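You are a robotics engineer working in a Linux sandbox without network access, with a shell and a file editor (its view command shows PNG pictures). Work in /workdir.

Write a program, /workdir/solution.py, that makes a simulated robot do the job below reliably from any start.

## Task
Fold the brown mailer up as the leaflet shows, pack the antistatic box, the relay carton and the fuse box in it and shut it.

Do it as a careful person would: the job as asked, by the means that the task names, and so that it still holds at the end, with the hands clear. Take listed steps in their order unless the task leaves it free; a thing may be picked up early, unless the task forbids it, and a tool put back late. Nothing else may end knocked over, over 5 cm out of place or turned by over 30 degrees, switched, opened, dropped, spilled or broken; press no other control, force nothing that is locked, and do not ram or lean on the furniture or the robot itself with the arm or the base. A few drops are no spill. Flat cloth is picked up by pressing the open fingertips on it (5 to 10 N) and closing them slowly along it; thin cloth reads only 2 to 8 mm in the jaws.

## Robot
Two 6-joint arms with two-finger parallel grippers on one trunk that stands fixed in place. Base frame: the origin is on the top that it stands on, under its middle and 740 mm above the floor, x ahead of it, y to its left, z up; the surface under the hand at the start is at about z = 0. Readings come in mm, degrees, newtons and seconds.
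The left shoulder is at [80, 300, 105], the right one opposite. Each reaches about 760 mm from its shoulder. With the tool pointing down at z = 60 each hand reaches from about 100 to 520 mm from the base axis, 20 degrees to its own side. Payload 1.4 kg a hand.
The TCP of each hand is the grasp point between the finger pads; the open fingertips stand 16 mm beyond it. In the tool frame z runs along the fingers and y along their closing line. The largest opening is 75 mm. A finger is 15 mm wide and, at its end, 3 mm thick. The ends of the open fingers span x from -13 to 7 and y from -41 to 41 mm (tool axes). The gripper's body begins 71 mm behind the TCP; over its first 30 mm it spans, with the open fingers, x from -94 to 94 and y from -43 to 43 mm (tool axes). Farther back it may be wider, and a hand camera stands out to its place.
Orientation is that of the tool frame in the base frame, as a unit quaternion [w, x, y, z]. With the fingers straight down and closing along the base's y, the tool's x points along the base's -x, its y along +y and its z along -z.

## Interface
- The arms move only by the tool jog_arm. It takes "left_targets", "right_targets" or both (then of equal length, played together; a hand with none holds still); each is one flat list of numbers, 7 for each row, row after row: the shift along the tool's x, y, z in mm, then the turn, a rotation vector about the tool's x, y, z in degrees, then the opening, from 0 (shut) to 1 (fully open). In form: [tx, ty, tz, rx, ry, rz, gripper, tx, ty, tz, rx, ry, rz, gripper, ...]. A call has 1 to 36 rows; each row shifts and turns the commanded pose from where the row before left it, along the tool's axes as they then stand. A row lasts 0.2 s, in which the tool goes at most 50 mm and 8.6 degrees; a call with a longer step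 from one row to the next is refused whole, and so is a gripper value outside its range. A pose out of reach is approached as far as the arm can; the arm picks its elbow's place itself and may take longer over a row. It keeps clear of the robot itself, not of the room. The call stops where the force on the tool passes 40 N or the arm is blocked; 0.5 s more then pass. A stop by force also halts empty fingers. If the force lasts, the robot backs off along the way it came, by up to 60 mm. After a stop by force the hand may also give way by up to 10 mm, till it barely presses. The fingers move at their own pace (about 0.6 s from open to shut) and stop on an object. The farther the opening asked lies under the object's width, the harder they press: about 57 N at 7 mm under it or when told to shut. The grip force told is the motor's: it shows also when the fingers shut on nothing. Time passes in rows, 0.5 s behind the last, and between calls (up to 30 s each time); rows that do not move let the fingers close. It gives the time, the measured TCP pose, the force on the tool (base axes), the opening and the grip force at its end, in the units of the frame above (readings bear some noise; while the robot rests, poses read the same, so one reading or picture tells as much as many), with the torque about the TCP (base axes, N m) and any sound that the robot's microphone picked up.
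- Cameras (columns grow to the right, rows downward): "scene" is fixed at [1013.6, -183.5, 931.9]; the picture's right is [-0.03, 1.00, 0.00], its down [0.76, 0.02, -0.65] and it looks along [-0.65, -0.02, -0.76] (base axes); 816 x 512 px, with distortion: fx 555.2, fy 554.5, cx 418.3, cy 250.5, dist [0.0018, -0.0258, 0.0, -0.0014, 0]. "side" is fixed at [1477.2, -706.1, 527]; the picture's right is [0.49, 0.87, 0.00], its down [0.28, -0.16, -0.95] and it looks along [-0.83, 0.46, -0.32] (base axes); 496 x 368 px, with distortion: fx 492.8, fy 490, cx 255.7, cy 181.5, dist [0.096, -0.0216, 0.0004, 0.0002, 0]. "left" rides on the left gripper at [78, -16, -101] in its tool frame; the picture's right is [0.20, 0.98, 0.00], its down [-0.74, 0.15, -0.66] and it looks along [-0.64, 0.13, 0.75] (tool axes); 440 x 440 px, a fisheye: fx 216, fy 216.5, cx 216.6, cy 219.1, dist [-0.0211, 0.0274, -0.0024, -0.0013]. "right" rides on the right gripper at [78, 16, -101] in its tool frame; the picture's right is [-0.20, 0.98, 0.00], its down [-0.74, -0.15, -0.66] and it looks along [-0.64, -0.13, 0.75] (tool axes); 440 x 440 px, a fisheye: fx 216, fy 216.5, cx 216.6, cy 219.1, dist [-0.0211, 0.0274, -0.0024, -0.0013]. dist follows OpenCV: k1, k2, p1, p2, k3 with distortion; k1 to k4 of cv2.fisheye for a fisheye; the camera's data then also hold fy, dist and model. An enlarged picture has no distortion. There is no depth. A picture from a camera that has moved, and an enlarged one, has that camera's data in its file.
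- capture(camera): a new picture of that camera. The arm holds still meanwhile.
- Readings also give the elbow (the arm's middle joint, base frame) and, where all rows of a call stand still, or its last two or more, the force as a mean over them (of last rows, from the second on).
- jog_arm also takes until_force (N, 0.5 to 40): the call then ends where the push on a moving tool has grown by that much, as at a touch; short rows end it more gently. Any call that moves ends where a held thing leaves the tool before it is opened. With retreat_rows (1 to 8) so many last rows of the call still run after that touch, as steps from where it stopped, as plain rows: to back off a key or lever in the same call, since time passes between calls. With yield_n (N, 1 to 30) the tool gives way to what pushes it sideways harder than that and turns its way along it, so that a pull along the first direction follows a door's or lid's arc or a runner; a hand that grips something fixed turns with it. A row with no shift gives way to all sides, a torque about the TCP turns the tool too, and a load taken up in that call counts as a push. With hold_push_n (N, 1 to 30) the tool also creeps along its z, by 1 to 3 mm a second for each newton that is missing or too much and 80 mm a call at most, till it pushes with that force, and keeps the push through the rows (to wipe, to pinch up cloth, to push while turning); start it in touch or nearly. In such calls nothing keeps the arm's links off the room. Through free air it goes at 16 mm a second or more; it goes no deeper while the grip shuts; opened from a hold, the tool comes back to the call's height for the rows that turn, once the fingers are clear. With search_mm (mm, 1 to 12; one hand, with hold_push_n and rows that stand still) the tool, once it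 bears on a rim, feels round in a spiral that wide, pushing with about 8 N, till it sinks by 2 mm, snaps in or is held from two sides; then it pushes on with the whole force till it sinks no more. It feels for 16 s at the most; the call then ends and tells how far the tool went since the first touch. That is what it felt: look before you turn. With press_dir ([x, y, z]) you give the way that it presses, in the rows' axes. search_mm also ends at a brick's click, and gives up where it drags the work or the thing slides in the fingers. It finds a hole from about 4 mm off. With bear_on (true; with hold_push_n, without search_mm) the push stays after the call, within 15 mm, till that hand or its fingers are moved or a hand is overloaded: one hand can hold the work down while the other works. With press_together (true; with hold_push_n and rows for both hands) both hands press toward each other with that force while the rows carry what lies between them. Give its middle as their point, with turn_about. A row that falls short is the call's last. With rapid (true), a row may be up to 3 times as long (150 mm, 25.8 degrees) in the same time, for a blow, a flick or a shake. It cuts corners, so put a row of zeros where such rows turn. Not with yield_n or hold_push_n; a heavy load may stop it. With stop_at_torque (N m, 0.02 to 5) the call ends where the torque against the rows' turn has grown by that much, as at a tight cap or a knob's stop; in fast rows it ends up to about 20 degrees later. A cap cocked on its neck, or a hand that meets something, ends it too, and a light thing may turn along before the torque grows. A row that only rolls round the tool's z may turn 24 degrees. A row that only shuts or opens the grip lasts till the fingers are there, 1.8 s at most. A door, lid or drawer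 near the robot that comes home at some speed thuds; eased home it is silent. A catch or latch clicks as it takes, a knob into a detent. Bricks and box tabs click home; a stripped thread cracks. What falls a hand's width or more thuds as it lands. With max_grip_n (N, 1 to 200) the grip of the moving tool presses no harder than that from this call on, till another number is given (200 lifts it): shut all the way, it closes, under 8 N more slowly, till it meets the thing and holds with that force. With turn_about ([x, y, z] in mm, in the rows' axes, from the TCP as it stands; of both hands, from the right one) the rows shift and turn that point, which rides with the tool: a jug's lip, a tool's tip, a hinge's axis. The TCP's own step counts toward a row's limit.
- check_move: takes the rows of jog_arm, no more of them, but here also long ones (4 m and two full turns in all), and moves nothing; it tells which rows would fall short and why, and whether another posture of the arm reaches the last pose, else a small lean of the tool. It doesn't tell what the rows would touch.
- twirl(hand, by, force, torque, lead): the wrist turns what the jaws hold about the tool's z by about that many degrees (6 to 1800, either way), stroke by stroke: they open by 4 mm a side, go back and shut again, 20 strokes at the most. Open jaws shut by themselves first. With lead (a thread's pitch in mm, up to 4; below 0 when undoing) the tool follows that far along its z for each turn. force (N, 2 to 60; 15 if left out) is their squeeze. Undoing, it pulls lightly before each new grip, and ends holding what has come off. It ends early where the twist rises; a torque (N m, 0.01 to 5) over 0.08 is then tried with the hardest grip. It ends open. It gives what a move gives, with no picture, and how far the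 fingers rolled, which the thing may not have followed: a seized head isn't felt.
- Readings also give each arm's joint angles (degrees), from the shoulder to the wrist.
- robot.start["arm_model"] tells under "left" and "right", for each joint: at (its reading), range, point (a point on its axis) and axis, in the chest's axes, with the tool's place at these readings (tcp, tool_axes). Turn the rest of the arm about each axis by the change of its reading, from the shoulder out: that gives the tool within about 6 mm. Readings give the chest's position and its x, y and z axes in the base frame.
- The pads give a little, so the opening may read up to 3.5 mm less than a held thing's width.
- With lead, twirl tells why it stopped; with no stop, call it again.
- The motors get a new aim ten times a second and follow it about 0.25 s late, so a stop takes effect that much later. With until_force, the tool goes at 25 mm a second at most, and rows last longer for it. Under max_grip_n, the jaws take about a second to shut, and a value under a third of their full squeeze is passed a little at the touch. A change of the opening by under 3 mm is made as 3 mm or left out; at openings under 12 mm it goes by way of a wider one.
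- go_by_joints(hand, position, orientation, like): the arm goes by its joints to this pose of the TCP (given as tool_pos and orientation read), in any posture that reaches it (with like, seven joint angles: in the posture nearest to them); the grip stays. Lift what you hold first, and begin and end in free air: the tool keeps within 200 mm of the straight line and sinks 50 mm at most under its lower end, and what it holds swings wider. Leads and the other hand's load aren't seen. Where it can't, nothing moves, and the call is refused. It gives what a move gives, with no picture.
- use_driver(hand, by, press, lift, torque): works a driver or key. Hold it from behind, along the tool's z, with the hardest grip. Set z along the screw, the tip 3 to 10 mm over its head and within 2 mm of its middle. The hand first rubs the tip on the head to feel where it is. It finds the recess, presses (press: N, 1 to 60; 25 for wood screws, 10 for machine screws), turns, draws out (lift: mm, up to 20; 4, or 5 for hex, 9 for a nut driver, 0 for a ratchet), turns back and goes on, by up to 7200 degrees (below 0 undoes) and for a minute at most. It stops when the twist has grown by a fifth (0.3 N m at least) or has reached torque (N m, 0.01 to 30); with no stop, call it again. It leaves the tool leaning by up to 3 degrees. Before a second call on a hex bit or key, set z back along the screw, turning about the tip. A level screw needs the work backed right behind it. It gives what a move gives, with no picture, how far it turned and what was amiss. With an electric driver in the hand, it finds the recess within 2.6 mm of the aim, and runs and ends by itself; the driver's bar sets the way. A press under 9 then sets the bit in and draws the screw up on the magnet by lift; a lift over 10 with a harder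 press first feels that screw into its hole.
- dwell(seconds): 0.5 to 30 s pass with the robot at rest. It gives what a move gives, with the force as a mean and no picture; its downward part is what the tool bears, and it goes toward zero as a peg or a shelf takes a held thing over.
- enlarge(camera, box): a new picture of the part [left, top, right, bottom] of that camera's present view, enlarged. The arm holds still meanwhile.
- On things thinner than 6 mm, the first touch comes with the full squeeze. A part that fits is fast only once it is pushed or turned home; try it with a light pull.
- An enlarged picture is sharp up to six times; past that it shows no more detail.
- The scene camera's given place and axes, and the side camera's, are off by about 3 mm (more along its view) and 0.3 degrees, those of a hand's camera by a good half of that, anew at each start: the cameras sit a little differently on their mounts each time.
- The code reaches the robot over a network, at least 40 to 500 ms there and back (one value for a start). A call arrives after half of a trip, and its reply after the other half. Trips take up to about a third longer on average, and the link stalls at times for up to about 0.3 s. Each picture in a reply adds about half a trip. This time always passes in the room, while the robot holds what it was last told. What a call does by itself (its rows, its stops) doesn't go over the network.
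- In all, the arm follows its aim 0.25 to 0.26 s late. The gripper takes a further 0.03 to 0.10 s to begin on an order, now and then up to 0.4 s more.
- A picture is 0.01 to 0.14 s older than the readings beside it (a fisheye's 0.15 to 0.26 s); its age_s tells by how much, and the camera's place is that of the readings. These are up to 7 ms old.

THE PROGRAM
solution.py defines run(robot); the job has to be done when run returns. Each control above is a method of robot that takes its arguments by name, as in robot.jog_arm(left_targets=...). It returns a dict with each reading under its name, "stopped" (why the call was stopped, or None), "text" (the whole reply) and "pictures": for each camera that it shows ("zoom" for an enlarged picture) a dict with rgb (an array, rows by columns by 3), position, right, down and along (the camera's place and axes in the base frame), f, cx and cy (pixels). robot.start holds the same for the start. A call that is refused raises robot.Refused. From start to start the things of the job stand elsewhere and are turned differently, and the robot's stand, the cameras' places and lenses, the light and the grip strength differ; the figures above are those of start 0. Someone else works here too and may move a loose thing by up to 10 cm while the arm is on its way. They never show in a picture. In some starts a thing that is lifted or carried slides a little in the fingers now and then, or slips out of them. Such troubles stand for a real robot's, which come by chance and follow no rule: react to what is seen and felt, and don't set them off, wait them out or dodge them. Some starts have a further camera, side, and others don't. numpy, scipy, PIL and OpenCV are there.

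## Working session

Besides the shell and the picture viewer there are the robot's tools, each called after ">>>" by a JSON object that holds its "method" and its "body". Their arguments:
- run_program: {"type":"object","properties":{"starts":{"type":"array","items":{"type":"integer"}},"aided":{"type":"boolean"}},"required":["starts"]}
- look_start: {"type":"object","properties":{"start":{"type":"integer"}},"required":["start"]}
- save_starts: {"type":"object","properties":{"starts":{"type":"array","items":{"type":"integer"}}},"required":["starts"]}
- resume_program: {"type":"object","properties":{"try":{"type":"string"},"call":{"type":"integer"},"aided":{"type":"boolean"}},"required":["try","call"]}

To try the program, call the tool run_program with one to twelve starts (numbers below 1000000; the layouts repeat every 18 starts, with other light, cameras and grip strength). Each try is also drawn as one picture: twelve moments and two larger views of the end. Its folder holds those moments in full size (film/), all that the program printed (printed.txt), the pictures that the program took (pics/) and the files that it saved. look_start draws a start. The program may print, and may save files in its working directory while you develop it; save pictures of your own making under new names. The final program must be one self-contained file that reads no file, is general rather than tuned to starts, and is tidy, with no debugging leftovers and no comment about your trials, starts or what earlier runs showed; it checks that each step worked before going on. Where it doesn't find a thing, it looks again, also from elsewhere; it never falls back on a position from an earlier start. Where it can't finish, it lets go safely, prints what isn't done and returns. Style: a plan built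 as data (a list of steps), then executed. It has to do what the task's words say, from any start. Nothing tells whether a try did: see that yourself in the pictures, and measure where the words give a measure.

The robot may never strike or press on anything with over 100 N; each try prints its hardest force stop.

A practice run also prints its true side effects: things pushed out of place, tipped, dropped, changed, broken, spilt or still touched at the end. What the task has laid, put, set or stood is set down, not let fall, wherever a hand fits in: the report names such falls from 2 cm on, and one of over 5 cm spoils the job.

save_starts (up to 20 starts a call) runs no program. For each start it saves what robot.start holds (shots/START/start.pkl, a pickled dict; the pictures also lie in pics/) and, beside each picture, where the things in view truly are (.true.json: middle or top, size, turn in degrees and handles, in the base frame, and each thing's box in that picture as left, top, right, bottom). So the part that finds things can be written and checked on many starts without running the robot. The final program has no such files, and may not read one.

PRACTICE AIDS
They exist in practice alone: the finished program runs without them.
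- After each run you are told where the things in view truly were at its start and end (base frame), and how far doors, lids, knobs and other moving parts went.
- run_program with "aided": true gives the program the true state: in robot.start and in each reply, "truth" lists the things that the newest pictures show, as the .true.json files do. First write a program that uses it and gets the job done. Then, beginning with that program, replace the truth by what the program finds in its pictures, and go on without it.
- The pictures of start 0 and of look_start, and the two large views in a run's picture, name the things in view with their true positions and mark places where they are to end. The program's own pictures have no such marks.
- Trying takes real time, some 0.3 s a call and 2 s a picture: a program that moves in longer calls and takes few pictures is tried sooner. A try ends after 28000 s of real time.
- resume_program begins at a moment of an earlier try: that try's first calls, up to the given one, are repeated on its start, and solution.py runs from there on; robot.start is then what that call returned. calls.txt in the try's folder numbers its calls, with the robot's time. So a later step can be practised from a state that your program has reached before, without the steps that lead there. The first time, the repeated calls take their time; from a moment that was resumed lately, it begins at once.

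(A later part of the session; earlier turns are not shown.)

```bash
cd /workdir; cat src/job.py
```

```text
from fold import *


# ---------------------------------------------------------------- the job

STAGES = ((388, 65, 82), (290, 32, 90), (358, 35, 90))      # x, y, yaw of the mailer, worked left of the middle
SLOTS = {"antistatic box": (31, 26), "relay carton": (-48, -30), "fuse box": (42, -32)}     # X toward the packing hand
LANES = ((0, disc(185, 200, 45)), (1, disc(50, -175, 55)), (2, disc(160, 115, 72)), (2, disc(295, 168, 22)),
         (2, disc(258, -12, 28)))            # stage, and where the hands come low in it


def grasp(flip, pitch):
    """The tool's pose in an item's frame: closing across its width, the wrist pitched toward the camera."""
    return at((0, 0, 3.5 + 6 * abs(sin(pitch))), lean(flip, pitch, flip))


class Job:
    def __init__(self, robot):
        self.rig = Rig(robot)
        self.eyes = Eyes(self.rig)
        self.hands = {h: Hand(self, h) for h in HANDS}
        self.items = [Item(name, *spec) for name, spec in ITEMS.items()]
        self.M = self.table = self.packer = self.near = self.far = None
        self.angles, self.locks = dict.fromkeys(PANELS, 0.0), {"+": 0, "-": 0}
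        self.stage, self.measured, self.lanes, self.carried = -1, False, LANES, None

    def note(self, *args):
        pass

    # ---- finding things

    def survey(self):
        """Find blank, table and items, and choose where to work."""
        views = [self.eyes.capture("scene")]
        self.M, share = find_blank(views)
        if share < 0.6:
            self.rig.move(**{h: [Way(at((240, 420 * s, 130), lean(180, 10, 180)), straight=False)] for h, s in zip(HANDS, (1, -1))})
            views += [self.eyes.capture(c) for c in self.eyes.fixed]
            self.M, share = find_blank(views)
            if share < 0.5:
                raise Failed("the flat mailer is nowhere to be seen")
        views = self.calibrate(((300, 150, 140, 0), (380, 160, 120, 50), (270, 190, 170, -45)))
        self.table = find_table([v for v in views if v.camera == "scene"])
        if self.table is None:
            raise Failed("the table is not to be seen")
        self.packer = self.hands["right"]
        for item in self.items:
            if not self.spot(item, views):
                self.search(item)
        away = -1 if np.mean([item.T[1, 3] for item in self.items]) > self.M[1, 3] else 1
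        self.packer = self.hands["right" if away > 0 else "left"]
        support = lambda s: min(depth(self.table, p) for p in apply(self.stages(s)[2], [(100, -20, 0), (-100, -20, 0), (0, -60, 0)]))
        side = away if support(away) > min(5, support(-away)) else -away
        self.places = self.stages(side)
        self.near, self.far = (self.hands[h] for h in HANDS[::side])

    @staticmethod
    def stages(side):
        return [place(x, side * y, 90 + side * (yaw - 90)) for x, y, yaw in STAGES]

    def calibrate(self, stations):
        """Look at the flat blank from several sides, and learn from that where it and the hands truly are."""
        middle, views = apply(self.M, (0, 40, 0)), []
        for x, y, z, roll in stations:
            ways = {}
            for h, s in zip(HANDS, (1, -1)):
                p = np.array([x, s * np.clip(s * middle[1] + y, -50, 400), z])
                tilt = np.degrees(np.arctan2(np.linalg.norm((p - middle)[:2]), z + 60))
                ways[h] = [Way(at(p, lean(bearing(p - middle), min(tilt, 55), 180 + s * roll)), 75, straight=False)]
            self.rig.move(still=1, **ways)
            views += [self.eyes.capture(c) for c in (*HANDS, "scene")]
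        M, share = find_blank(views[-1:])
        if share > 0.6 and np.linalg.norm(apply(M, (0, 40, 0)) - middle) > 35:
            self.M = M
            raise Failed("the mailer has been moved")
        views += [v for v in (self.eyes.enlarge(c, apply(self.M, lifted(1.1 * BLANK))) for c in self.eyes.fixed) if v]
        self.M = self.eyes.calibrate(views, self.M)
        return views

    def measure_flat(self):
        self.calibrate(((330, 150, 120, 0), (400, 170, 110, 55), (300, 230, 90, -50), (260, 140, 160, 60), (400, 260, 100, 10)))
        self.measured = True

    def spot(self, item, views, z=0, near=None):
        """Take the item's pose from the best of those views that agree on it."""
        found = [f for f in (find_item(v, item, front_part(self.table, 150), z, near) for v in views) if f and f[1] < 4.5]
        backers = lambda T: sum(np.linalg.norm(T[:3, 3] - other[:3, 3]) < 25 for other, _ in found)
        if found:
            item.T = min(found, key=lambda f: f[1] - 1.5 * backers(f[0]))[0]
        return bool(found)

    def search(self, item):
        hand = self.packer
        for x, y, toward, tilt in ((300, 300, 180, 10), (380, 380, 160, 35), (220, 420, 180, 5), (380, 200, 150, 35), (230, 190, 110, 25)):
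            s = hand.sign
            hand.go(Way(at((x, s * y, 150), lean(s * toward, tilt, 180)), 75, straight=False), still=1)
            if self.spot(item, [self.eyes.capture(c) for c in (hand.name, *self.eyes.fixed)]):
                return
        raise Failed(f"the {item.name} is nowhere to be seen")

    def look(self, expected=None):
        """Stand both hands off and measure where the mailer lies and how its creases stand."""
        self.rig.move(still=1, **{h: [hand.home()] for h, hand in self.hands.items()})
        views = [self.eyes.capture(h) for h in HANDS]
        extent = apply(self.M, [(x, y, z) for x in (-260, 260) for y, z in ((-150, 0), (150, 0), (150, 260 if self.angles["back"] > 30 else 0))]
                       + [(0, 330 * (self.angles["back"] < 30), 0)])
        views += [v for v in (self.eyes.enlarge(c, extent) for c in self.eyes.fixed) if v]
        self.measure(views, expected or {})
        return views

    # ---- moving things about

    def room(self, item):
        """For each cell of the table, how far it is from where this item would be in the way."""
        taken = [other.outline() for other in self.items if other is not item]
        stops = [self.M] + self.places[self.stage + 1:]
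        for i, (A, B) in enumerate(zip(stops, stops[1:] + stops[-1:])):
            outline = BLANK if self.stage + i < 0 else np.minimum(BLANK, (250, 90))
            taken += [apply(blend(A, B, s), lifted(outline)) for s in np.linspace(0, 1, 12)]
        taken += [apply(self.places[stage], lifted(lane * (s, 1))) for stage, lane in self.lanes if stage >= self.stage for s in (1, -1)]
        taken += [disc(0, 0, 60), disc(60, 300, 70), disc(60, -300, 70)]
        taken += [np.array([(25, y), (95, y), (95, 2 * y), (25, 2 * y)]) for y in (200, -200)]
        free = cv2.dilate(cover([self.table]), np.ones((7, 7))) & (1 - cover(taken))
        return cv2.distanceTransform(free, cv2.DIST_L2, 5) * CELL

    @staticmethod
    def margin(item, room, x, y, yaw):
        """The least room round the item and the fingers beside it, if it lay at (x, y, yaw)."""
        length, width = item.size[:2] / 2
        points = [(a * length, b * width) for a in (-1, -0.5, 0, 0.5, 1) for b in (-1, 0, 1)] + [(0, width + 10), (0, -width - 10)]
        cells = (np.stack([x, y], -1)[..., None, :] + apply(place(0, 0, yaw), lifted(points))[:, :2] - CORNER) / CELL
        cells = np.clip(np.round(cells).astype(int), 0, np.array(room.shape) - 1)
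        return room[cells[..., 0], cells[..., 1]].min(-1)

    def grasps(self, T, pitches):
        """The grasps by which the packing hand can take up an item that lies at T."""
        for pitch in pitches:
            for flip in (0, 180):
                if self.can_reach(T @ grasp(flip, pitch)):
                    yield grasp(flip, pitch)

    def can_reach(self, T):
        return all(self.packer.arm.solve(pose(z * UP) @ T) is not None for z in (0, 45))

    def is_ready(self, item):
        """Out of the mailer's way, and lying so that it can be packed."""
        return self.margin(item, self.room(item), *item.T[:2, 3], heading(item.T)) > 5 and any(True for _ in self.grasps(item.T, [20]))

    def parking(self, item, held):
        """A free place where an item that is held by grasp `held` can be set down and taken up again."""
        room, shoulder = self.room(item), self.packer.arm.points[0, :2]
        x, y = CELLS[::2, ::2, 0].ravel(), CELLS[::2, ::2, 1].ravel()
        radius = np.hypot(x - shoulder[0], y - shoulder[1])
        within = (radius > 175) & (radius < 470) & (x > 130) & (cover([front_part(self.table, 190)])[::2, ::2].ravel() > 0)
        x, y, radius = x[within], y[within], radius[within]
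        ample, options = np.clip(room[::2, ::2].ravel()[within].max() / 5, 12, 25), []
        aside = 0.05 * (np.abs(y) - 0.6 * x) - 0.1 * np.maximum(radius - 340, 0)
        for yaw in range(0, 360, 15):
            camera = wrap(yaw + heading(held) - np.degrees(np.arctan2(y - shoulder[1], x - shoulder[0])) - 180)
            margin = self.margin(item, room, x, y, yaw)
            score = np.minimum(margin, ample) + aside - 0.02 * np.maximum(np.abs(camera) - 55, 0)
            options += [(score[i], x[i], y[i], yaw) for i in np.flatnonzero((margin > 9) & (np.abs(camera) < 95))]
        tried = []
        for _, *spot in sorted(options, reverse=True):
            if all(np.abs(np.subtract(spot, old)).max() > 20 for old in tried):
                tried.append(spot)
                if self.can_reach(place(*spot) @ held) and any(True for _ in self.grasps(place(*spot), [20])):
                    return place(*spot)
                if len(tried) > 25:
                    break
        return None

    def approach(self, item, choose):
        """Hover over the item as `choose` says, and look again until it lies where it was thought to."""
        hand = self.packer
        for _ in range(4):
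            held = choose()
            if held is None:
                return None
            before = item.T
            hand.reach(Way(pose(55 * UP) @ before @ held, 75, straight=False), within=2.5)
            if not self.spot(item, [self.eyes.capture(hand.name)], near=before[:3, 3]):
                hand.lift(150)
                self.search(item)
            turn = wrap(heading(item.T) - heading(before))
            item.T = item.T @ place(0, 0, 180 * (abs(turn) > 90))
            if np.linalg.norm(item.T[:3, 3] - before[:3, 3]) < 15 and abs(wrap(heading(item.T) - heading(before))) < 12:
                return held
        raise Failed(f"the {item.name} doesn't keep its place")

    def pick(self, item, held, height):
        hand, T = self.packer, item.T @ held
        hand.reach(Way(pose(24 * UP) @ T, min(75, item.size[1] + 22)))
        hand.reach(Way(T), speed=80)
        hand.grip(0, 25, 6)
        self.check_held(item)
        self.carried = item, T
        hand.go(Way(pose(25 * UP) @ T), Way(pose(height * UP) @ T), speed=120)
        self.check_held(item)

    def holds(self, item):
        return abs(self.packer.arm.opening - item.size[1] + 1) < 5 and self.packer.arm.squeeze > 3

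    def check_held(self, item):
        if not self.holds(item):
            raise Failed(f"the {item.name} is not in the fingers")

    def put(self, item, T, opening, height):
        """Lower the tool to pose T, let the item go and rise."""
        hand = self.packer
        hand.reach(Way(pose(12 * UP) @ T), speed=100)
        self.check_held(item)
        hand.go(Way(T, force=-1.0 * UP), speed=40, still=2)
        self.carried = None
        hand.grip(item.size[1] + opening, 200)
        hand.go(Way(T), Way(T @ pose((0, 0, -height))), speed=100)

    def set_aside(self, item):
        """Carry the item to a free place; False if there is none for it yet."""
        def choose():
            for held in self.grasps(item.T, (20, 0, 35, -15)):
                goal[:] = [self.parking(item, held)]
                if goal[0] is not None:
                    return held

        goal = []
        held = self.approach(item, choose)
        if held is None:
            return False
        self.pick(item, held, 55)
        item.T = goal[0]
        self.packer.go(Way(pose(55 * UP) @ item.T @ held, straight=False))
        self.put(item, item.T @ held, 16, 60)
        return True

    def draw_near(self, item):
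        """Press on an item that can't be grasped where it lies, and draw it toward the middle of the arm's reach."""
        def choose():
            out = item.T[:2, 3] - hand.arm.points[0, :2]
            tilt = np.interp(np.linalg.norm(out), (150, 300, 450, 620), (-25, 10, 20, 50))
            return inv(item.T) @ at(apply(item.T, item.size[2] * UP), lean(bearing(-out), tilt, bearing(-out)))

        hand = self.packer
        held = self.approach(item, choose)
        T, start = item.T @ held, item.T[:3, 3]
        others = [other for other in self.items if other is not item]

        def worth(shift):
            path = [start + s * shift for s in np.linspace(0.2, 1, 5)]
            room = min(min(depth(self.table, p), np.linalg.norm(p) - 80, *(-depth(o.outline(), p) for o in others)) for p in path)
            radius = np.linalg.norm((start + shift - hand.arm.points[0])[:2])
            return min(room - item.size[0] / 2, 10) - 0.3 * max(abs(radius - 330) - 100, 0) - 0.02 * np.linalg.norm(shift)

        shift = max((d * np.array([cos(a), sin(a), 0]) for a in range(0, 360, 15) for d in (60, 100, 140, 180)), key=worth)
        hand.reach(Way(pose(12 * UP) @ T, 14))
        hand.go(Way(T), Way(T, force=-6 * UP), speed=50, still=1)
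        hand.go(Way(pose(shift) @ T, force=2 * unit(shift) - 6 * UP), speed=70, still=1)
        hand.lift(75)
        item.T = pose(shift) @ item.T

    def clear_one(self, items):
        """Deal with one of the items that isn't ready."""
        waiting = [item for item in items if not self.is_ready(item)]
        for item in waiting:
            if self.set_aside(item):
                return
        stuck = [item for item in waiting if not any(True for _ in self.grasps(item.T, (20, 0, 35, -15)))]
        if stuck:
            self.draw_near(stuck[0])
        elif self.lanes:
            self.lanes = ()
        else:
            raise Failed("there is no free place on the table")

    def press_points(self, goal):
        """Two points of the mailer, and tool axes, by which the hands can slide it to `goal`."""
        path = [blend(self.M, goal, s) for s in (0, 0.25, 0.5, 0.75, 1)]
        flat = self.angles["back"] < 30
        points = [(x, y, 3) for x in range(-210, 211, 30) for y in range(-105, 300, 30) if depth(BLANK, (x, y)) > 27] if flat else \
                 [(hand.sign * x, y, z) for hand in self.hands.values() for x, y, z in
                  ([(105, -25, 71)] if self.angles["outer" + hand.side] > 60 else [(85, 0, 3), (125, 0, 3), (140, 0, 3)])]
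        points = np.array([p for p in points if all(depth(self.table, q) > 12 and np.linalg.norm(q) > 170 for q in (apply(M, p) for M in path))])
        tracks, usable = np.array([apply(M, points) for M in path]), {}
        for h in HANDS:
            radius = np.linalg.norm((tracks - self.rig.arm[h].points[0])[..., :2], axis=-1)
            usable[h] = np.flatnonzero((radius.min(0) > 235) & (radius.max(0) < 500))
        score = lambda i, j: min((tracks[:, i, 1] - tracks[:, j, 1]).min(), 290) - 0.3 * np.linalg.norm((points[i] + points[j]) / 2 - (0, 20, 3))
        for pair in sorted(((i, j) for i in usable["left"] for j in usable["right"]), key=lambda pair: -score(*pair))[:15]:
            if (tracks[:, pair[0], 1] - tracks[:, pair[1], 1]).min() < 165:
                continue
            choice = {}
            for h, i, s in zip(HANDS, pair, (1, -1)):
                arm = self.rig.arm[h]
                out = (tracks[:, i] - arm.points[0])[:, :2]
                tilt = np.interp(np.linalg.norm(out, axis=1).max(), (300, 500), (8, 25))
                R = lean(bearing(-out[2]), tilt, bearing(-out[2])) if flat else lean(90 * s, 20, 90 * s + 8 * s)
                if all(arm.solve(at(p, R), 50) is not None for p in tracks[::2, i]):
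                    choice[h] = (points[i], R)
            if len(choice) == 2:
                return choice
        return None

    def slide(self, stage):
        """Press on the mailer with both hands and slide it to the place of this stage, or as far as they can."""
        for share in (1, 0.7, 0.45, 0.25):
            goal = blend(self.M, self.places[stage], 1.1 * share)
            choice = self.press_points(goal)
            if choice:
                break
        else:
            raise Failed("the hands can't slide the mailer from where it lies")
        start, move, force = self.M, self.rig.move, 9
        on = lambda h, M, shift=0: at(apply(M, choice[h][0]) + shift, choice[h][1])
        move(still=1, **{h: [Way(on(h, start, 110 * UP), 0, straight=False), Way(on(h, start, 14 * UP))] for h in HANDS})
        move(speed=50, still=1, **{h: [Way(on(h, start)), Way(on(h, start), force=-force * UP)] for h in HANDS})
        lag = lambda h, M: (apply(M, choice[h][0]) - self.rig.arm[h].tip()) * (1, 1, 0)
        off = {h: -lag(h, start) for h in HANDS}
        push = {h: 0.35 * force * unit(lag(h, goal) + off[h] + 1e-6) - force * UP for h in HANDS}
        move(speed=70, still=1, **{h: [Way(on(h, blend(start, goal, s), off[h]), force=push[h]) for s in (0.02, 0.25, 0.5, 0.75, 1)] for h in HANDS})
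        extra = dict.fromkeys(HANDS, 0)
        for _ in range(3):
            left = {h: lag(h, goal) + off[h] for h in HANDS}
            self.note(f"slide {choice['left'][0]} {choice['right'][0]} {left['left']} {left['right']} z {[self.rig.arm[h].tip()[2].round() for h in HANDS]}")
            if max(np.linalg.norm(v) for v in left.values()) < 3:
                break
            extra = {h: extra[h] + left[h] for h in HANDS}
            move(speed=40, still=1, **{h: [Way(on(h, goal, off[h] + extra[h]), force=push[h])] for h in HANDS})
        now = {h: self.rig.arm[h].true() for h in HANDS}
        move(speed=100, **{h: [Way(now[h], force=-force * UP), Way(now[h]), Way(pose(105 * UP) @ now[h])] for h in HANDS})
        self.M, self.stage = blend(start, goal, 0.88), max(self.stage, stage - (share < 1))

    def is_at(self, stage, within=14):
        return np.linalg.norm(apply(inv(self.M) @ self.places[stage], [(-150, 0, 0), (150, 0, 0)]) - [(-150, 0, 0), (150, 0, 0)], axis=1).max() < within

    def pack(self, item):
        """Take the item up and lay it in its place in the box, the wrist leaning away from the nearest wall."""
        hand, (x, y) = self.packer, SLOTS[item.name]
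        beside = Way(at((270, 290 * hand.sign, 115), lean(180, 8, 180)), straight=False)
        hand.go(beside)
        held = self.approach(item, lambda: next(self.grasps(item.T, [20]), None))
        if held is None:
            return self.clear_one([item])
        self.pick(item, held, 110)
        roll = 15 * np.sign(y)
        T = pose((x, y, 3 + item.size[1] / 2 * sin(15)), rot([roll, 0, 0])) @ grasp(0, 20)
        over = lambda p: hand.way(pose(p, T[:3, :3]) @ pose(-TIP))
        hand.go(beside, hand.to((205, -25, 125), lean(0, 25, 0), straight=False))
        self.check_held(item)
        hand.reach(over((x + 8, 0.3 * y, 105)))
        self.check_held(item)
        hand.go(hand.way(T @ pose((0, 0, -30))), speed=80)
        self.put(item, hand.way(T).T, 9, 55)
        hand.go(over((x + 25, 0, 115)), hand.to((205, -25, 140), lean(0, 35, 20)))
        item.T = self.M @ pose((hand.sign * x, y, 3))

    def is_packed(self, item):
        corners = apply(inv(self.M), lifted(item.outline()))
        return np.abs(corners[:, 0]).max() < 93 and corners[:, 1].min() > -60 and corners[:, 1].max() < 68

    # ---- the steps that fold

    def hold_floor(self, hand, y=-12):
        hand.hold((45, y, 3), lean(0, 27, 0), 20, 36)

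    def hold_rim(self, hand):
        hand.hold((103, -38, 71), lean(0, 62, 0), 22, 36, EDGE)

    def other(self, hand):
        return self.near if hand is self.far else self.far

    def ear(self, hand, wall):
        loose = wall == "back" and self.angles["outer" + self.other(hand).side] < 60
        self.hold_floor(self.other(hand), 24 if loose else -12)      # there a finger keeps the wall from tipping in
        fold_ear(hand, wall, self.angles[wall], self.angles[wall + " ear" + hand.side])
        self.other(hand).lift()

    def overhangs(self, hand):
        """Whether the end of the side panel lies beyond the table's edge."""
        return depth(self.table, apply(hand.world(), (238, -6, 0))) < -4

    def side(self, hand):
        self.hold_floor(self.other(hand))
        self.rig.heard = ""
        if self.angles["outer" + hand.side] > 80 and self.angles["inner" + hand.side] > 80:
            hand.reach(at_side(hand, 85, 110, 0, 36, straight=False), at_side(hand, 85, 26, 0, 36))
        else:
            if self.angles["outer" + hand.side] < 25:
                raise_side(hand, self.overhangs(hand))
            else:
                hand.go(at_side(hand, 190, 100, 70, straight=False))
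            roll_side(hand)
        lock_side(hand)
        self.other(hand).lift()
        self.locks[hand.side] += max(self.rig.heard.count("click"), 0.7)

    def is_half_up(self, hand):
        return self.angles["outer" + hand.side] > 10 and not self.is_locked(hand)

    def is_locked(self, hand):
        """Both tabs have clicked, or the wall has been pressed home three times."""
        return self.locks[hand.side] >= 2

    def on_lid(self, hand, action):
        self.hold_rim(self.other(hand))
        action(hand, self.angles["lid"] + self.angles["back"] - 89)
        self.other(hand).lift()

    def shut(self):
        self.hold_rim(self.near)
        shut_lid(self.far, self.near, self.angles["lid"] + self.angles["back"] - 89, self.angles["tuck"])

    def let_go(self):
        """After a mishap: put back what is carried, open the fingers and draw both hands up and away."""
        for hand in self.hands.values():
            arm = hand.arm
            for escape in (-30 * arm.true()[:3, 2], 20 * UP + 30 * unit((arm.tip() - arm.points[0]) * (1, 1, 0))):
                try:
                    arm.restart()
                    if hand is self.packer and self.carried and self.holds(self.carried[0]):
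                        item, T = self.carried
                        hand.lift()
                        hand.go(Way(pose(100 * UP) @ T, straight=False))
                        self.put(item, T, 16, 30)
                    hand.grip(min(75, arm.opening + 25), 200, 3)
                    hand.go(Way(pose(escape) @ arm.true()), speed=80)
                    hand.lift()
                    break
                except Failed:
                    continue
```

```bash
cd /workdir; cat src/plan.py dev/tap.py dev/vs.py dev/o.sh dev/ed.py
```

```text
from job import *


# ---------------------------------------------------------------- the plan

class Step:
    """`act` is repeated until `done`. `creases` gives (least, usual, most) degrees for the creases that it works on."""

    def __init__(self, name, act, *args, creases=None, done=None, unless=None, tries=3, look=True):
        self.name, self.act, self.args, self.creases = name, act, args, creases or {}
        self.check, self.unless, self.tries, self.look = done, unless, tries, look

    def done(self, job):
        if self.unless and self.unless():
            return True
        return all(low <= job.angles[c] <= high for c, (low, _, high) in self.creases.items()) and (not self.check or self.check())


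def make_plan(job):
    near, far = job.near, job.far
    plan = [
        Step("set the things aside", job.clear_one, job.items, done=lambda: all(map(job.is_ready, job.items)), tries=10, look=False),
        Step("slide the blank in front of the robot", job.slide, 0, done=lambda: job.is_at(0), tries=5),
        Step("measure it there", job.measure_flat, done=lambda: job.measured, look=False),
        Step("pry up a lid wing", pry, near, (-155.4, 207), (-1, 0), 58.4, (0, 1), 60, creases={"wing" + far.side: (17, 27, 60)}),
        Step("raise the back wall", raise_back, far, near, job.angles,
             creases={"back": (70, 83, 100), "lid": (-40, -14, 15), "back ear+": (-180, -38, 180), "back ear-": (-180, -38, 180),
                      "wing" + far.side: (-180, 6, 180)}),
        Step("draw the mailer near", job.slide, 1, done=lambda: job.is_at(1)),
        Step("pry up the front wall", pry, near, (60, -134), (0, -1), 67.4, (1, 0), 35, creases={"front": (7, 10, 120)}),
        Step("raise the front wall", raise_front, near, far,
             creases={"front": (80, 92, 110), "front ear+": (-180, -41, 180), "front ear-": (-180, -41, 180)}),
        Step("push the mailer out", job.slide, 2, done=lambda: job.is_at(2)),
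    ]
    for hand in (far, near):
        k = hand.side
        plan += [
            Step("fold a back ear in", job.ear, hand, "back", creases={"back ear" + k: (60, 77, 120)}),
            Step("fold a front ear in", job.ear, hand, "front", creases={"front ear" + k: (60, 77, 120)}),
            Step("pry up a side panel", pry, hand, (250, -35), (1, 0), 67, (0, 1), 40, creases={"inner" + k: (7, 13, 120)},
                 unless=partial(job.overhangs, hand)),
            Step("roll a side wall over and lock it", job.side, hand, done=partial(job.is_locked, hand), tries=4,
                 creases={"outer" + k: (82, 90, 98), "top" + k: (-180, 80, 180), "inner" + k: (60, 100, 130),
                          "front ear" + k: (-180, 90, 180), "back ear" + k: (-180, 90, 180)}),
        ]
    plan += [Step("pack the " + item.name, job.pack, item, done=partial(job.is_packed, item), tries=5) for item in job.items]
    plan += [
        Step("crease a lid wing", job.on_lid, near, crease_wing, creases={"wing" + near.side: (84, 92, 115)}),
        Step("crease the tuck flap", job.on_lid, far, crease_tuck, creases={"tuck": (40, 57, 100)}),
        Step("crease a lid wing", job.on_lid, far, crease_wing, creases={"wing" + far.side: (84, 92, 115)}),
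        Step("shut the lid", job.shut, creases={"lid": (84, 91, 100), "tuck": (75, 89, 105)}),
    ]
    return plan


def carry_out(job, step):
    for _ in range(step.tries):
        if step.done(job):
            return
        for action in (partial(attempt, job, step), partial(inspect, job, step)):
            try:
                action()
            except Failed as trouble:
                print(f"{step.name}: {trouble}")
                job.let_go()
    if not step.done(job):
        raise Failed(step.name)


def attempt(job, step):
    if step.creases and not job.is_at(job.stage, 35) and not any(map(job.is_half_up, job.hands.values())):
        job.slide(job.stage)
        job.look()
    step.act(*step.args)


def inspect(job, step):
    if step.look:
        job.look({crease: usual for crease, (_, usual, _) in step.creases.items()})


def run(robot):
    job = Job(robot)
    plan = [Step("find the mailer and the things", job.survey, done=lambda: job.near is not None, look=False)]
    try:
        carry_out(job, plan[0])
        plan = make_plan(job)
        while plan:
            carry_out(job, plan[0])
            del plan[0]
    except Failed:
        job.let_go()
        print("Not done: " + "; ".join(step.name for step in plan))
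"""harness: logs, truth comparison, dataset, resume"""
import sys,pickle,glob,os,traceback,time; sys.path[:0]=['/workdir/src']
from plan import *
np.set_printoptions(suppress=True,precision=1,linewidth=200)
NAMES={'back wall':'back','front wall':'front','lid':'lid','tuck flap':'tuck'}
for w,k in(('right','+'),('left','-')):
    for a,b in(('back ear','back ear'),('front ear','front ear'),('inner wall','inner'),('outer wall','outer'),('wall top','top'),('lid wing','wing')): NAMES[f'{w} {a}']=b+k
short=lambda n:''.join(w[0] for w in n.rstrip('+-').split()).upper().replace('T','T' if n=='tuck' else 't')+(n[-1] if n[-1] in'+-' else '')
f0=lambda v:','.join(f'{x:.0f}' for x in v)
class Tap:
    def __init__(s,robot): s.robot,s.start,s.Refused,s.calls,s.A,s.P,s.t,s.fresh=robot,robot.start,robot.Refused,0,{},{},0,set(); s.see(robot.start)
    def __getstate__(s): return {k:v for k,v in s.__dict__.items() if k not in('robot','Refused')}
    def __setstate__(s,d): s.__dict__.update(d)
    def see(s,r):
        t=r.get('truth') or []; s.t=r.get('t',s.t)
        for x in t['things'] if isinstance(t,dict) else t:
            n=NAMES.get(x['name'][13:])
            if n and 'now' in x: s.A[n]=x['now']; s.fresh.add(n)
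            elif 'centre' in x and 'yaw' in x: s.P[x['name']]=(*x['centre'],x['yaw'],x.get('tilt',0)); s.fresh.add(x['name'])
    def __getattr__(s,name):
        if name.startswith('_') or name=='robot': raise AttributeError(name)
        def call(**kw):
            s.calls+=1
            try: r=getattr(s.robot,name)(**kw)
            except s.Refused as e: print('  REFUSED',name,str(e)[:150]); raise
            s.see(r)
            if name=='jog_arm':
                extra=[l for l in r['text'].split('\n') if not l.startswith(('t:','left_','right_','chest','truth','stops so far','hardest press')) and 'joints allow' not in l]
                if extra: print(f'  NOTE c{s.calls}',' / '.join(extra)[:170])
            return r
        return call
def pack_view(v):
    L=dict(v.lens); L['rgb']=cv2.imencode('.png',L['rgb'])[1]; return dict(camera=v.camera,lens=L,T=v.T,table=v.table,posture=getattr(v,'posture',None))
class Lab(Job):
    aid=True; D=np.eye(4); step=''; n=0; detail=''
    def truth(s):
        b=s.rig.robot.P.get('brown mailer'); return None if b is None else s.D@place(b[0],b[1],b[3])
    def off(s,T,U): D=inv(T)@U; return f'({D[0,3]:.1f},{D[1,3]:.1f},{heading(D):.1f})'
    def save(s,kind,views,**kw):
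        tap=s.rig.robot; s.n+=1
        pickle.dump(dict(kind=kind,step=s.step,views=[pack_view(v) for v in views],M=s.M,angles=dict(s.angles),true=s.truth(),A=dict(tap.A),P=dict(tap.P),fresh=set(tap.fresh),D=s.D,table=s.table,
            q={h:(a.q,a.offset,a.opening) for h,a in s.rig.arm.items()},model=tap.start['arm_model'],**kw),open(f'look{s.n:02d}.pkl','wb'))
    def calibrate(s,stations):
        V=Job.calibrate(s,stations); E=s.eyes; s.D=np.eye(4); T=s.truth()
        print(' calib',len(E.sightings),'sightings',''.join(v.camera[:2]+' ' for v,*_ in E.sightings),'rms',np.sqrt((E.misfit**2).mean()).round(2),'L',E.errors['left'][6:],'R',E.errors['right'][6:],'M-true',T is not None and s.off(T,s.M))
        s.save('calib',V)
        if T is not None: s.D=s.M@inv(T)
        return V
    def spot(s,item,views,z=0,near=None):
        r=Job.spot(s,item,views,z,near); b=s.rig.robot.P.get(item.name)
        if near is not None: s.save('spot',views,item=item.name,T=item.T,found=r)
        if r and b: U=s.D@place(b[0],b[1],b[3]); U=U@place(0,0,180*(abs(heading(inv(U)@item.T))>90)); print('  spot',item.name[:5],views[0].camera,len(views),f0(b),s.off(U,item.T))
        else: print('  spot',item.name[:5],r,item.T is not None and f0([*item.T[:2,3],heading(item.T)]))
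        return r
    def measure(s,views,expected):
        tap=s.rig.robot; s.save('look',views,expected=expected); T=s.truth(); was=s.M
        if s.aid: s.M=T; s.angles.update(tap.A)
        else: Job.measure(s,views,expected)
        show=[c for c in PANELS if c in expected or abs(tap.A.get(c,0)-s.angles[c])>5]
        print(f' look{s.n} t={tap.t:.0f} M=({f0([*s.M[:2,3],heading(s.M)])}) moved{s.off(was,s.M)}',*([] if s.aid or T is None else ['err'+s.off(T,s.M)]),*[f'{short(c)}={s.angles[c]:.0f}'+(f'[{tap.A[c]:.0f}]' if c in tap.A and not s.aid else '') for c in show],
              *([f'tilt {tap.P["brown mailer"][4]}'] if T is not None and tap.P['brown mailer'][4] else []))
        tap.fresh.clear()
    def note(s,tag,*hands):
        tap=s.rig.robot; o=f'   . {tag} c{tap.calls}'
        for h in hands:
            a=h.arm; p=h.tip(); o+=f' {h.name[0]}({f0(p)}) e({f0(p-apply(h.local(a.fk(a.goal)),TIP))}) o{a.opening:.1f} g{a.squeeze:.0f}'
            if a.opening>20: o+=' F'+'/'.join(','.join(f'{x:.1f}' for x in h.tip(finger(k,a.opening-3))) for k in(1,-1))
        if s.detail and tag.startswith(s.detail): tap.enlarge(camera=h.name,box=[140,160,300,260])
        T=s.truth(); o+=' '+' '.join(f'{short(c)}={v:.0f}' for c,v in tap.A.items() if abs(v-s.angles[c])>3)
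        print(o,s.off(s.M,T) if T is not None else '')
def find_state(pattern,t):
    """the saved state, among runs matching the pattern, whose last call ended at time t"""
    for d in sorted(glob.glob(f'/workdir/runs/{pattern}_start*'),reverse=True):
        if not os.path.exists(d+'/calls.txt') or not os.path.exists(d+'/out.txt'): continue
        T={l.split()[0]:l.split()[1] for l in open(d+'/calls.txt') if len(l.split())>2}
        for l in open(d+'/out.txt'):
            if l.startswith(('#','END')):
                c=l.split()[-2][1:]
                if c in T and abs(float(T[c])-t)<0.06:
                    f=f"{d}/step{int(l.split()[0][1:]):02d}.pkl" if l[0]=='#' else sorted(glob.glob(d+'/step*.pkl'))[-1]
                    print('resumed',f[14:]); return pickle.load(open(f,'rb'))
def go(robot,aid=True,last=99,resume=None,first=0,after=None):
    sys.stdout=open('out.txt','w',buffering=1)
    try:
        if resume:
            j=find_state(resume,robot.start['t']); tap=j.rig.robot; tap.robot,tap.Refused=robot,robot.Refused; first=j.next
            for it in j.items: it.__class__=Item
        else:
            j=Lab(Tap(robot)); tap=j.rig.robot; j.step='survey'; j.aid=aid
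            carry_out(j,Step('survey',j.survey,done=lambda:j.near is not None,look=False))
        j.aid=aid
        for i,st in list(enumerate(make_plan(j)))[first:last+1]:
            j.next=i; j.step=st.name; pickle.dump(j,open(f'step{i:02d}.pkl','wb')); print(f'#{i} {st.name} c{tap.calls} t={tap.t:.0f}')
            carry_out(j,st)
        j.next=last+1; pickle.dump(j,open(f'step{last+1:02d}.pkl','wb')); print(f'END c{tap.calls} t={tap.t:.0f}')
        if after: after(j)
    except Failed as e: print('FAILED',e)
    except Exception: print(traceback.format_exc()[-900:])
from tap import *
def load(f):
    d=pickle.load(open(f,'rb')); V=[]
    for v in d['views']:
        L=dict(v['lens']); L['rgb']=cv2.imdecode(L['rgb'],1); w=View(L,v['camera']); w.T,w.table,w.posture=v['T'],v['table'],v['posture']; V.append(w)
    d['views']=V; return d
def sheet(ims,h=400):
    return np.hstack([cv2.resize(i,(int(i.shape[1]*h/i.shape[0]),h),interpolation=cv2.INTER_AREA if i.shape[0]>h else cv2.INTER_CUBIC) for i in ims])
def stack(rows):
    w=max(r.shape[1] for r in rows); return np.vstack([np.pad(r,((0,0),(0,w-r.shape[1]),(0,0))) for r in rows])
if __name__=='__main__':
    rows=[]
    for a in sys.argv[1:]:
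        r,s,n=a.split(':'); d=load(f'/workdir/runs/{r}_start{s}/look{int(n):02d}.pkl'); print(a,d['step'],[(v.camera,*v.size) for v in d['views']])
        rows.append(sheet([v.lens['rgb'][:(290 if v.camera in HANDS else None),:,::-1] for v in d['views']],300))
    cv2.imwrite('/workdir/out/m1.png',stack(rows))
# usage: o.sh [run] [start] [v]
cd /workdir; R=${1:-$(ls runs | tail -1 | cut -d_ -f1)}; for d in runs/${R}_start${2:-*}; do echo "== $d"; if [ -n "$3" ]; then cut -c1-200 $d/out.txt; else grep -v '^   \.\|^  spot\|^ calib\|NOTE c[0-9]* hardest' $d/out.txt | awk '/^#/{n=0} /NOTE|stopped/{n++; if(n>5) next} {print}' | cut -c1-130; fi; done
def sub(p,*pairs):
    p='/workdir/src/'+p+'.py'; s=open(p).read()
    for a,b in pairs:
        assert s.count(a)==1,(p,s.count(a),a)
        s=s.replace(a,b)
    open(p,'w').write(s)
def block(p,first,after,text):
    p='/workdir/src/'+p+'.py'; s=open(p).read(); a=s.index(first); b=s.index(after,a+1) if after else len(s)
    open(p,'w').write(s[:a]+text+s[b:])
```

```bash
cd /workdir/dev; ls ../runs/062_start13 ../runs/062_start1 | head -120 | tr '\n' ' '; python vs.py 062:13:14 062:13:18 062:13:24 062:1:16
```

```text
../runs/062_start1: calls.txt film film.png look01.pkl look02.pkl look03.pkl look04.pkl look05.pkl look06.pkl look07.pkl look08.pkl look09.pkl look10.pkl look11.pkl look12.pkl look13.pkl look14.pkl look15.pkl look16.pkl look17.pkl look18.pkl look19.pkl look20.pkl look21.pkl look22.pkl look23.pkl look24.pkl look25.pkl out.txt pics printed.txt solution.py step00.pkl step01.pkl step02.pkl step03.pkl step04.pkl step05.pkl step06.pkl step07.pkl step08.pkl step09.pkl step10.pkl step11.pkl step12.pkl step13.pkl step14.pkl step15.pkl step16.pkl  ../runs/062_start13: calls.txt film film.png look01.pkl look02.pkl look03.pkl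 look04.pkl look05.pkl look06.pkl look07.pkl look08.pkl look09.pkl look10.pkl look11.pkl look12.pkl look13.pkl look14.pkl look15.pkl look16.pkl look17.pkl look18.pkl look19.pkl look20.pkl look21.pkl look22.pkl look23.pkl look24.pkl look25.pkl look26.pkl look27.pkl look28.pkl look29.pkl look30.pkl look31.pkl out.txt pics printed.txt solution.py step00.pkl step01.pkl step02.pkl step03.pkl step04.pkl step05.pkl step06.pkl step07.pkl step08.pkl step09.pkl step10.pkl step11.pkl step12.pkl step13.pkl step14.pkl step15.pkl step16.pkl step17.pkl step18.pkl step19.pkl step20.pkl 062:13:14 fold a back ear in [('left', np.int64(440), np.int64(440)), ('right', np.int64(440), np.int64(440)), ('scene', np.int64(816), np.int64(510)), ('side', np.int64(496), np.int64(369))]
062:13:18 fold a front ear in [('left', np.int64(440), np.int64(440)), ('right', np.int64(440), np.int64(440)), ('scene', np.int64(816), np.int64(510)), ('side', np.int64(496), np.int64(369))]
062:13:24 pack the relay carton [('left', np.int64(440), np.int64(440)), ('right', np.int64(440), np.int64(440)), ('scene', np.int64(816), np.int64(510)), ('side', np.int64(496), np.int64(369))]
062:1:16 fold a front ear in [('left', np.int64(440), np.int64(440)), ('right', np.int64(440), np.int64(440)), ('scene', np.int64(816), np.int64(510)), ('side', np.int64(496), np.int64(369))]
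```

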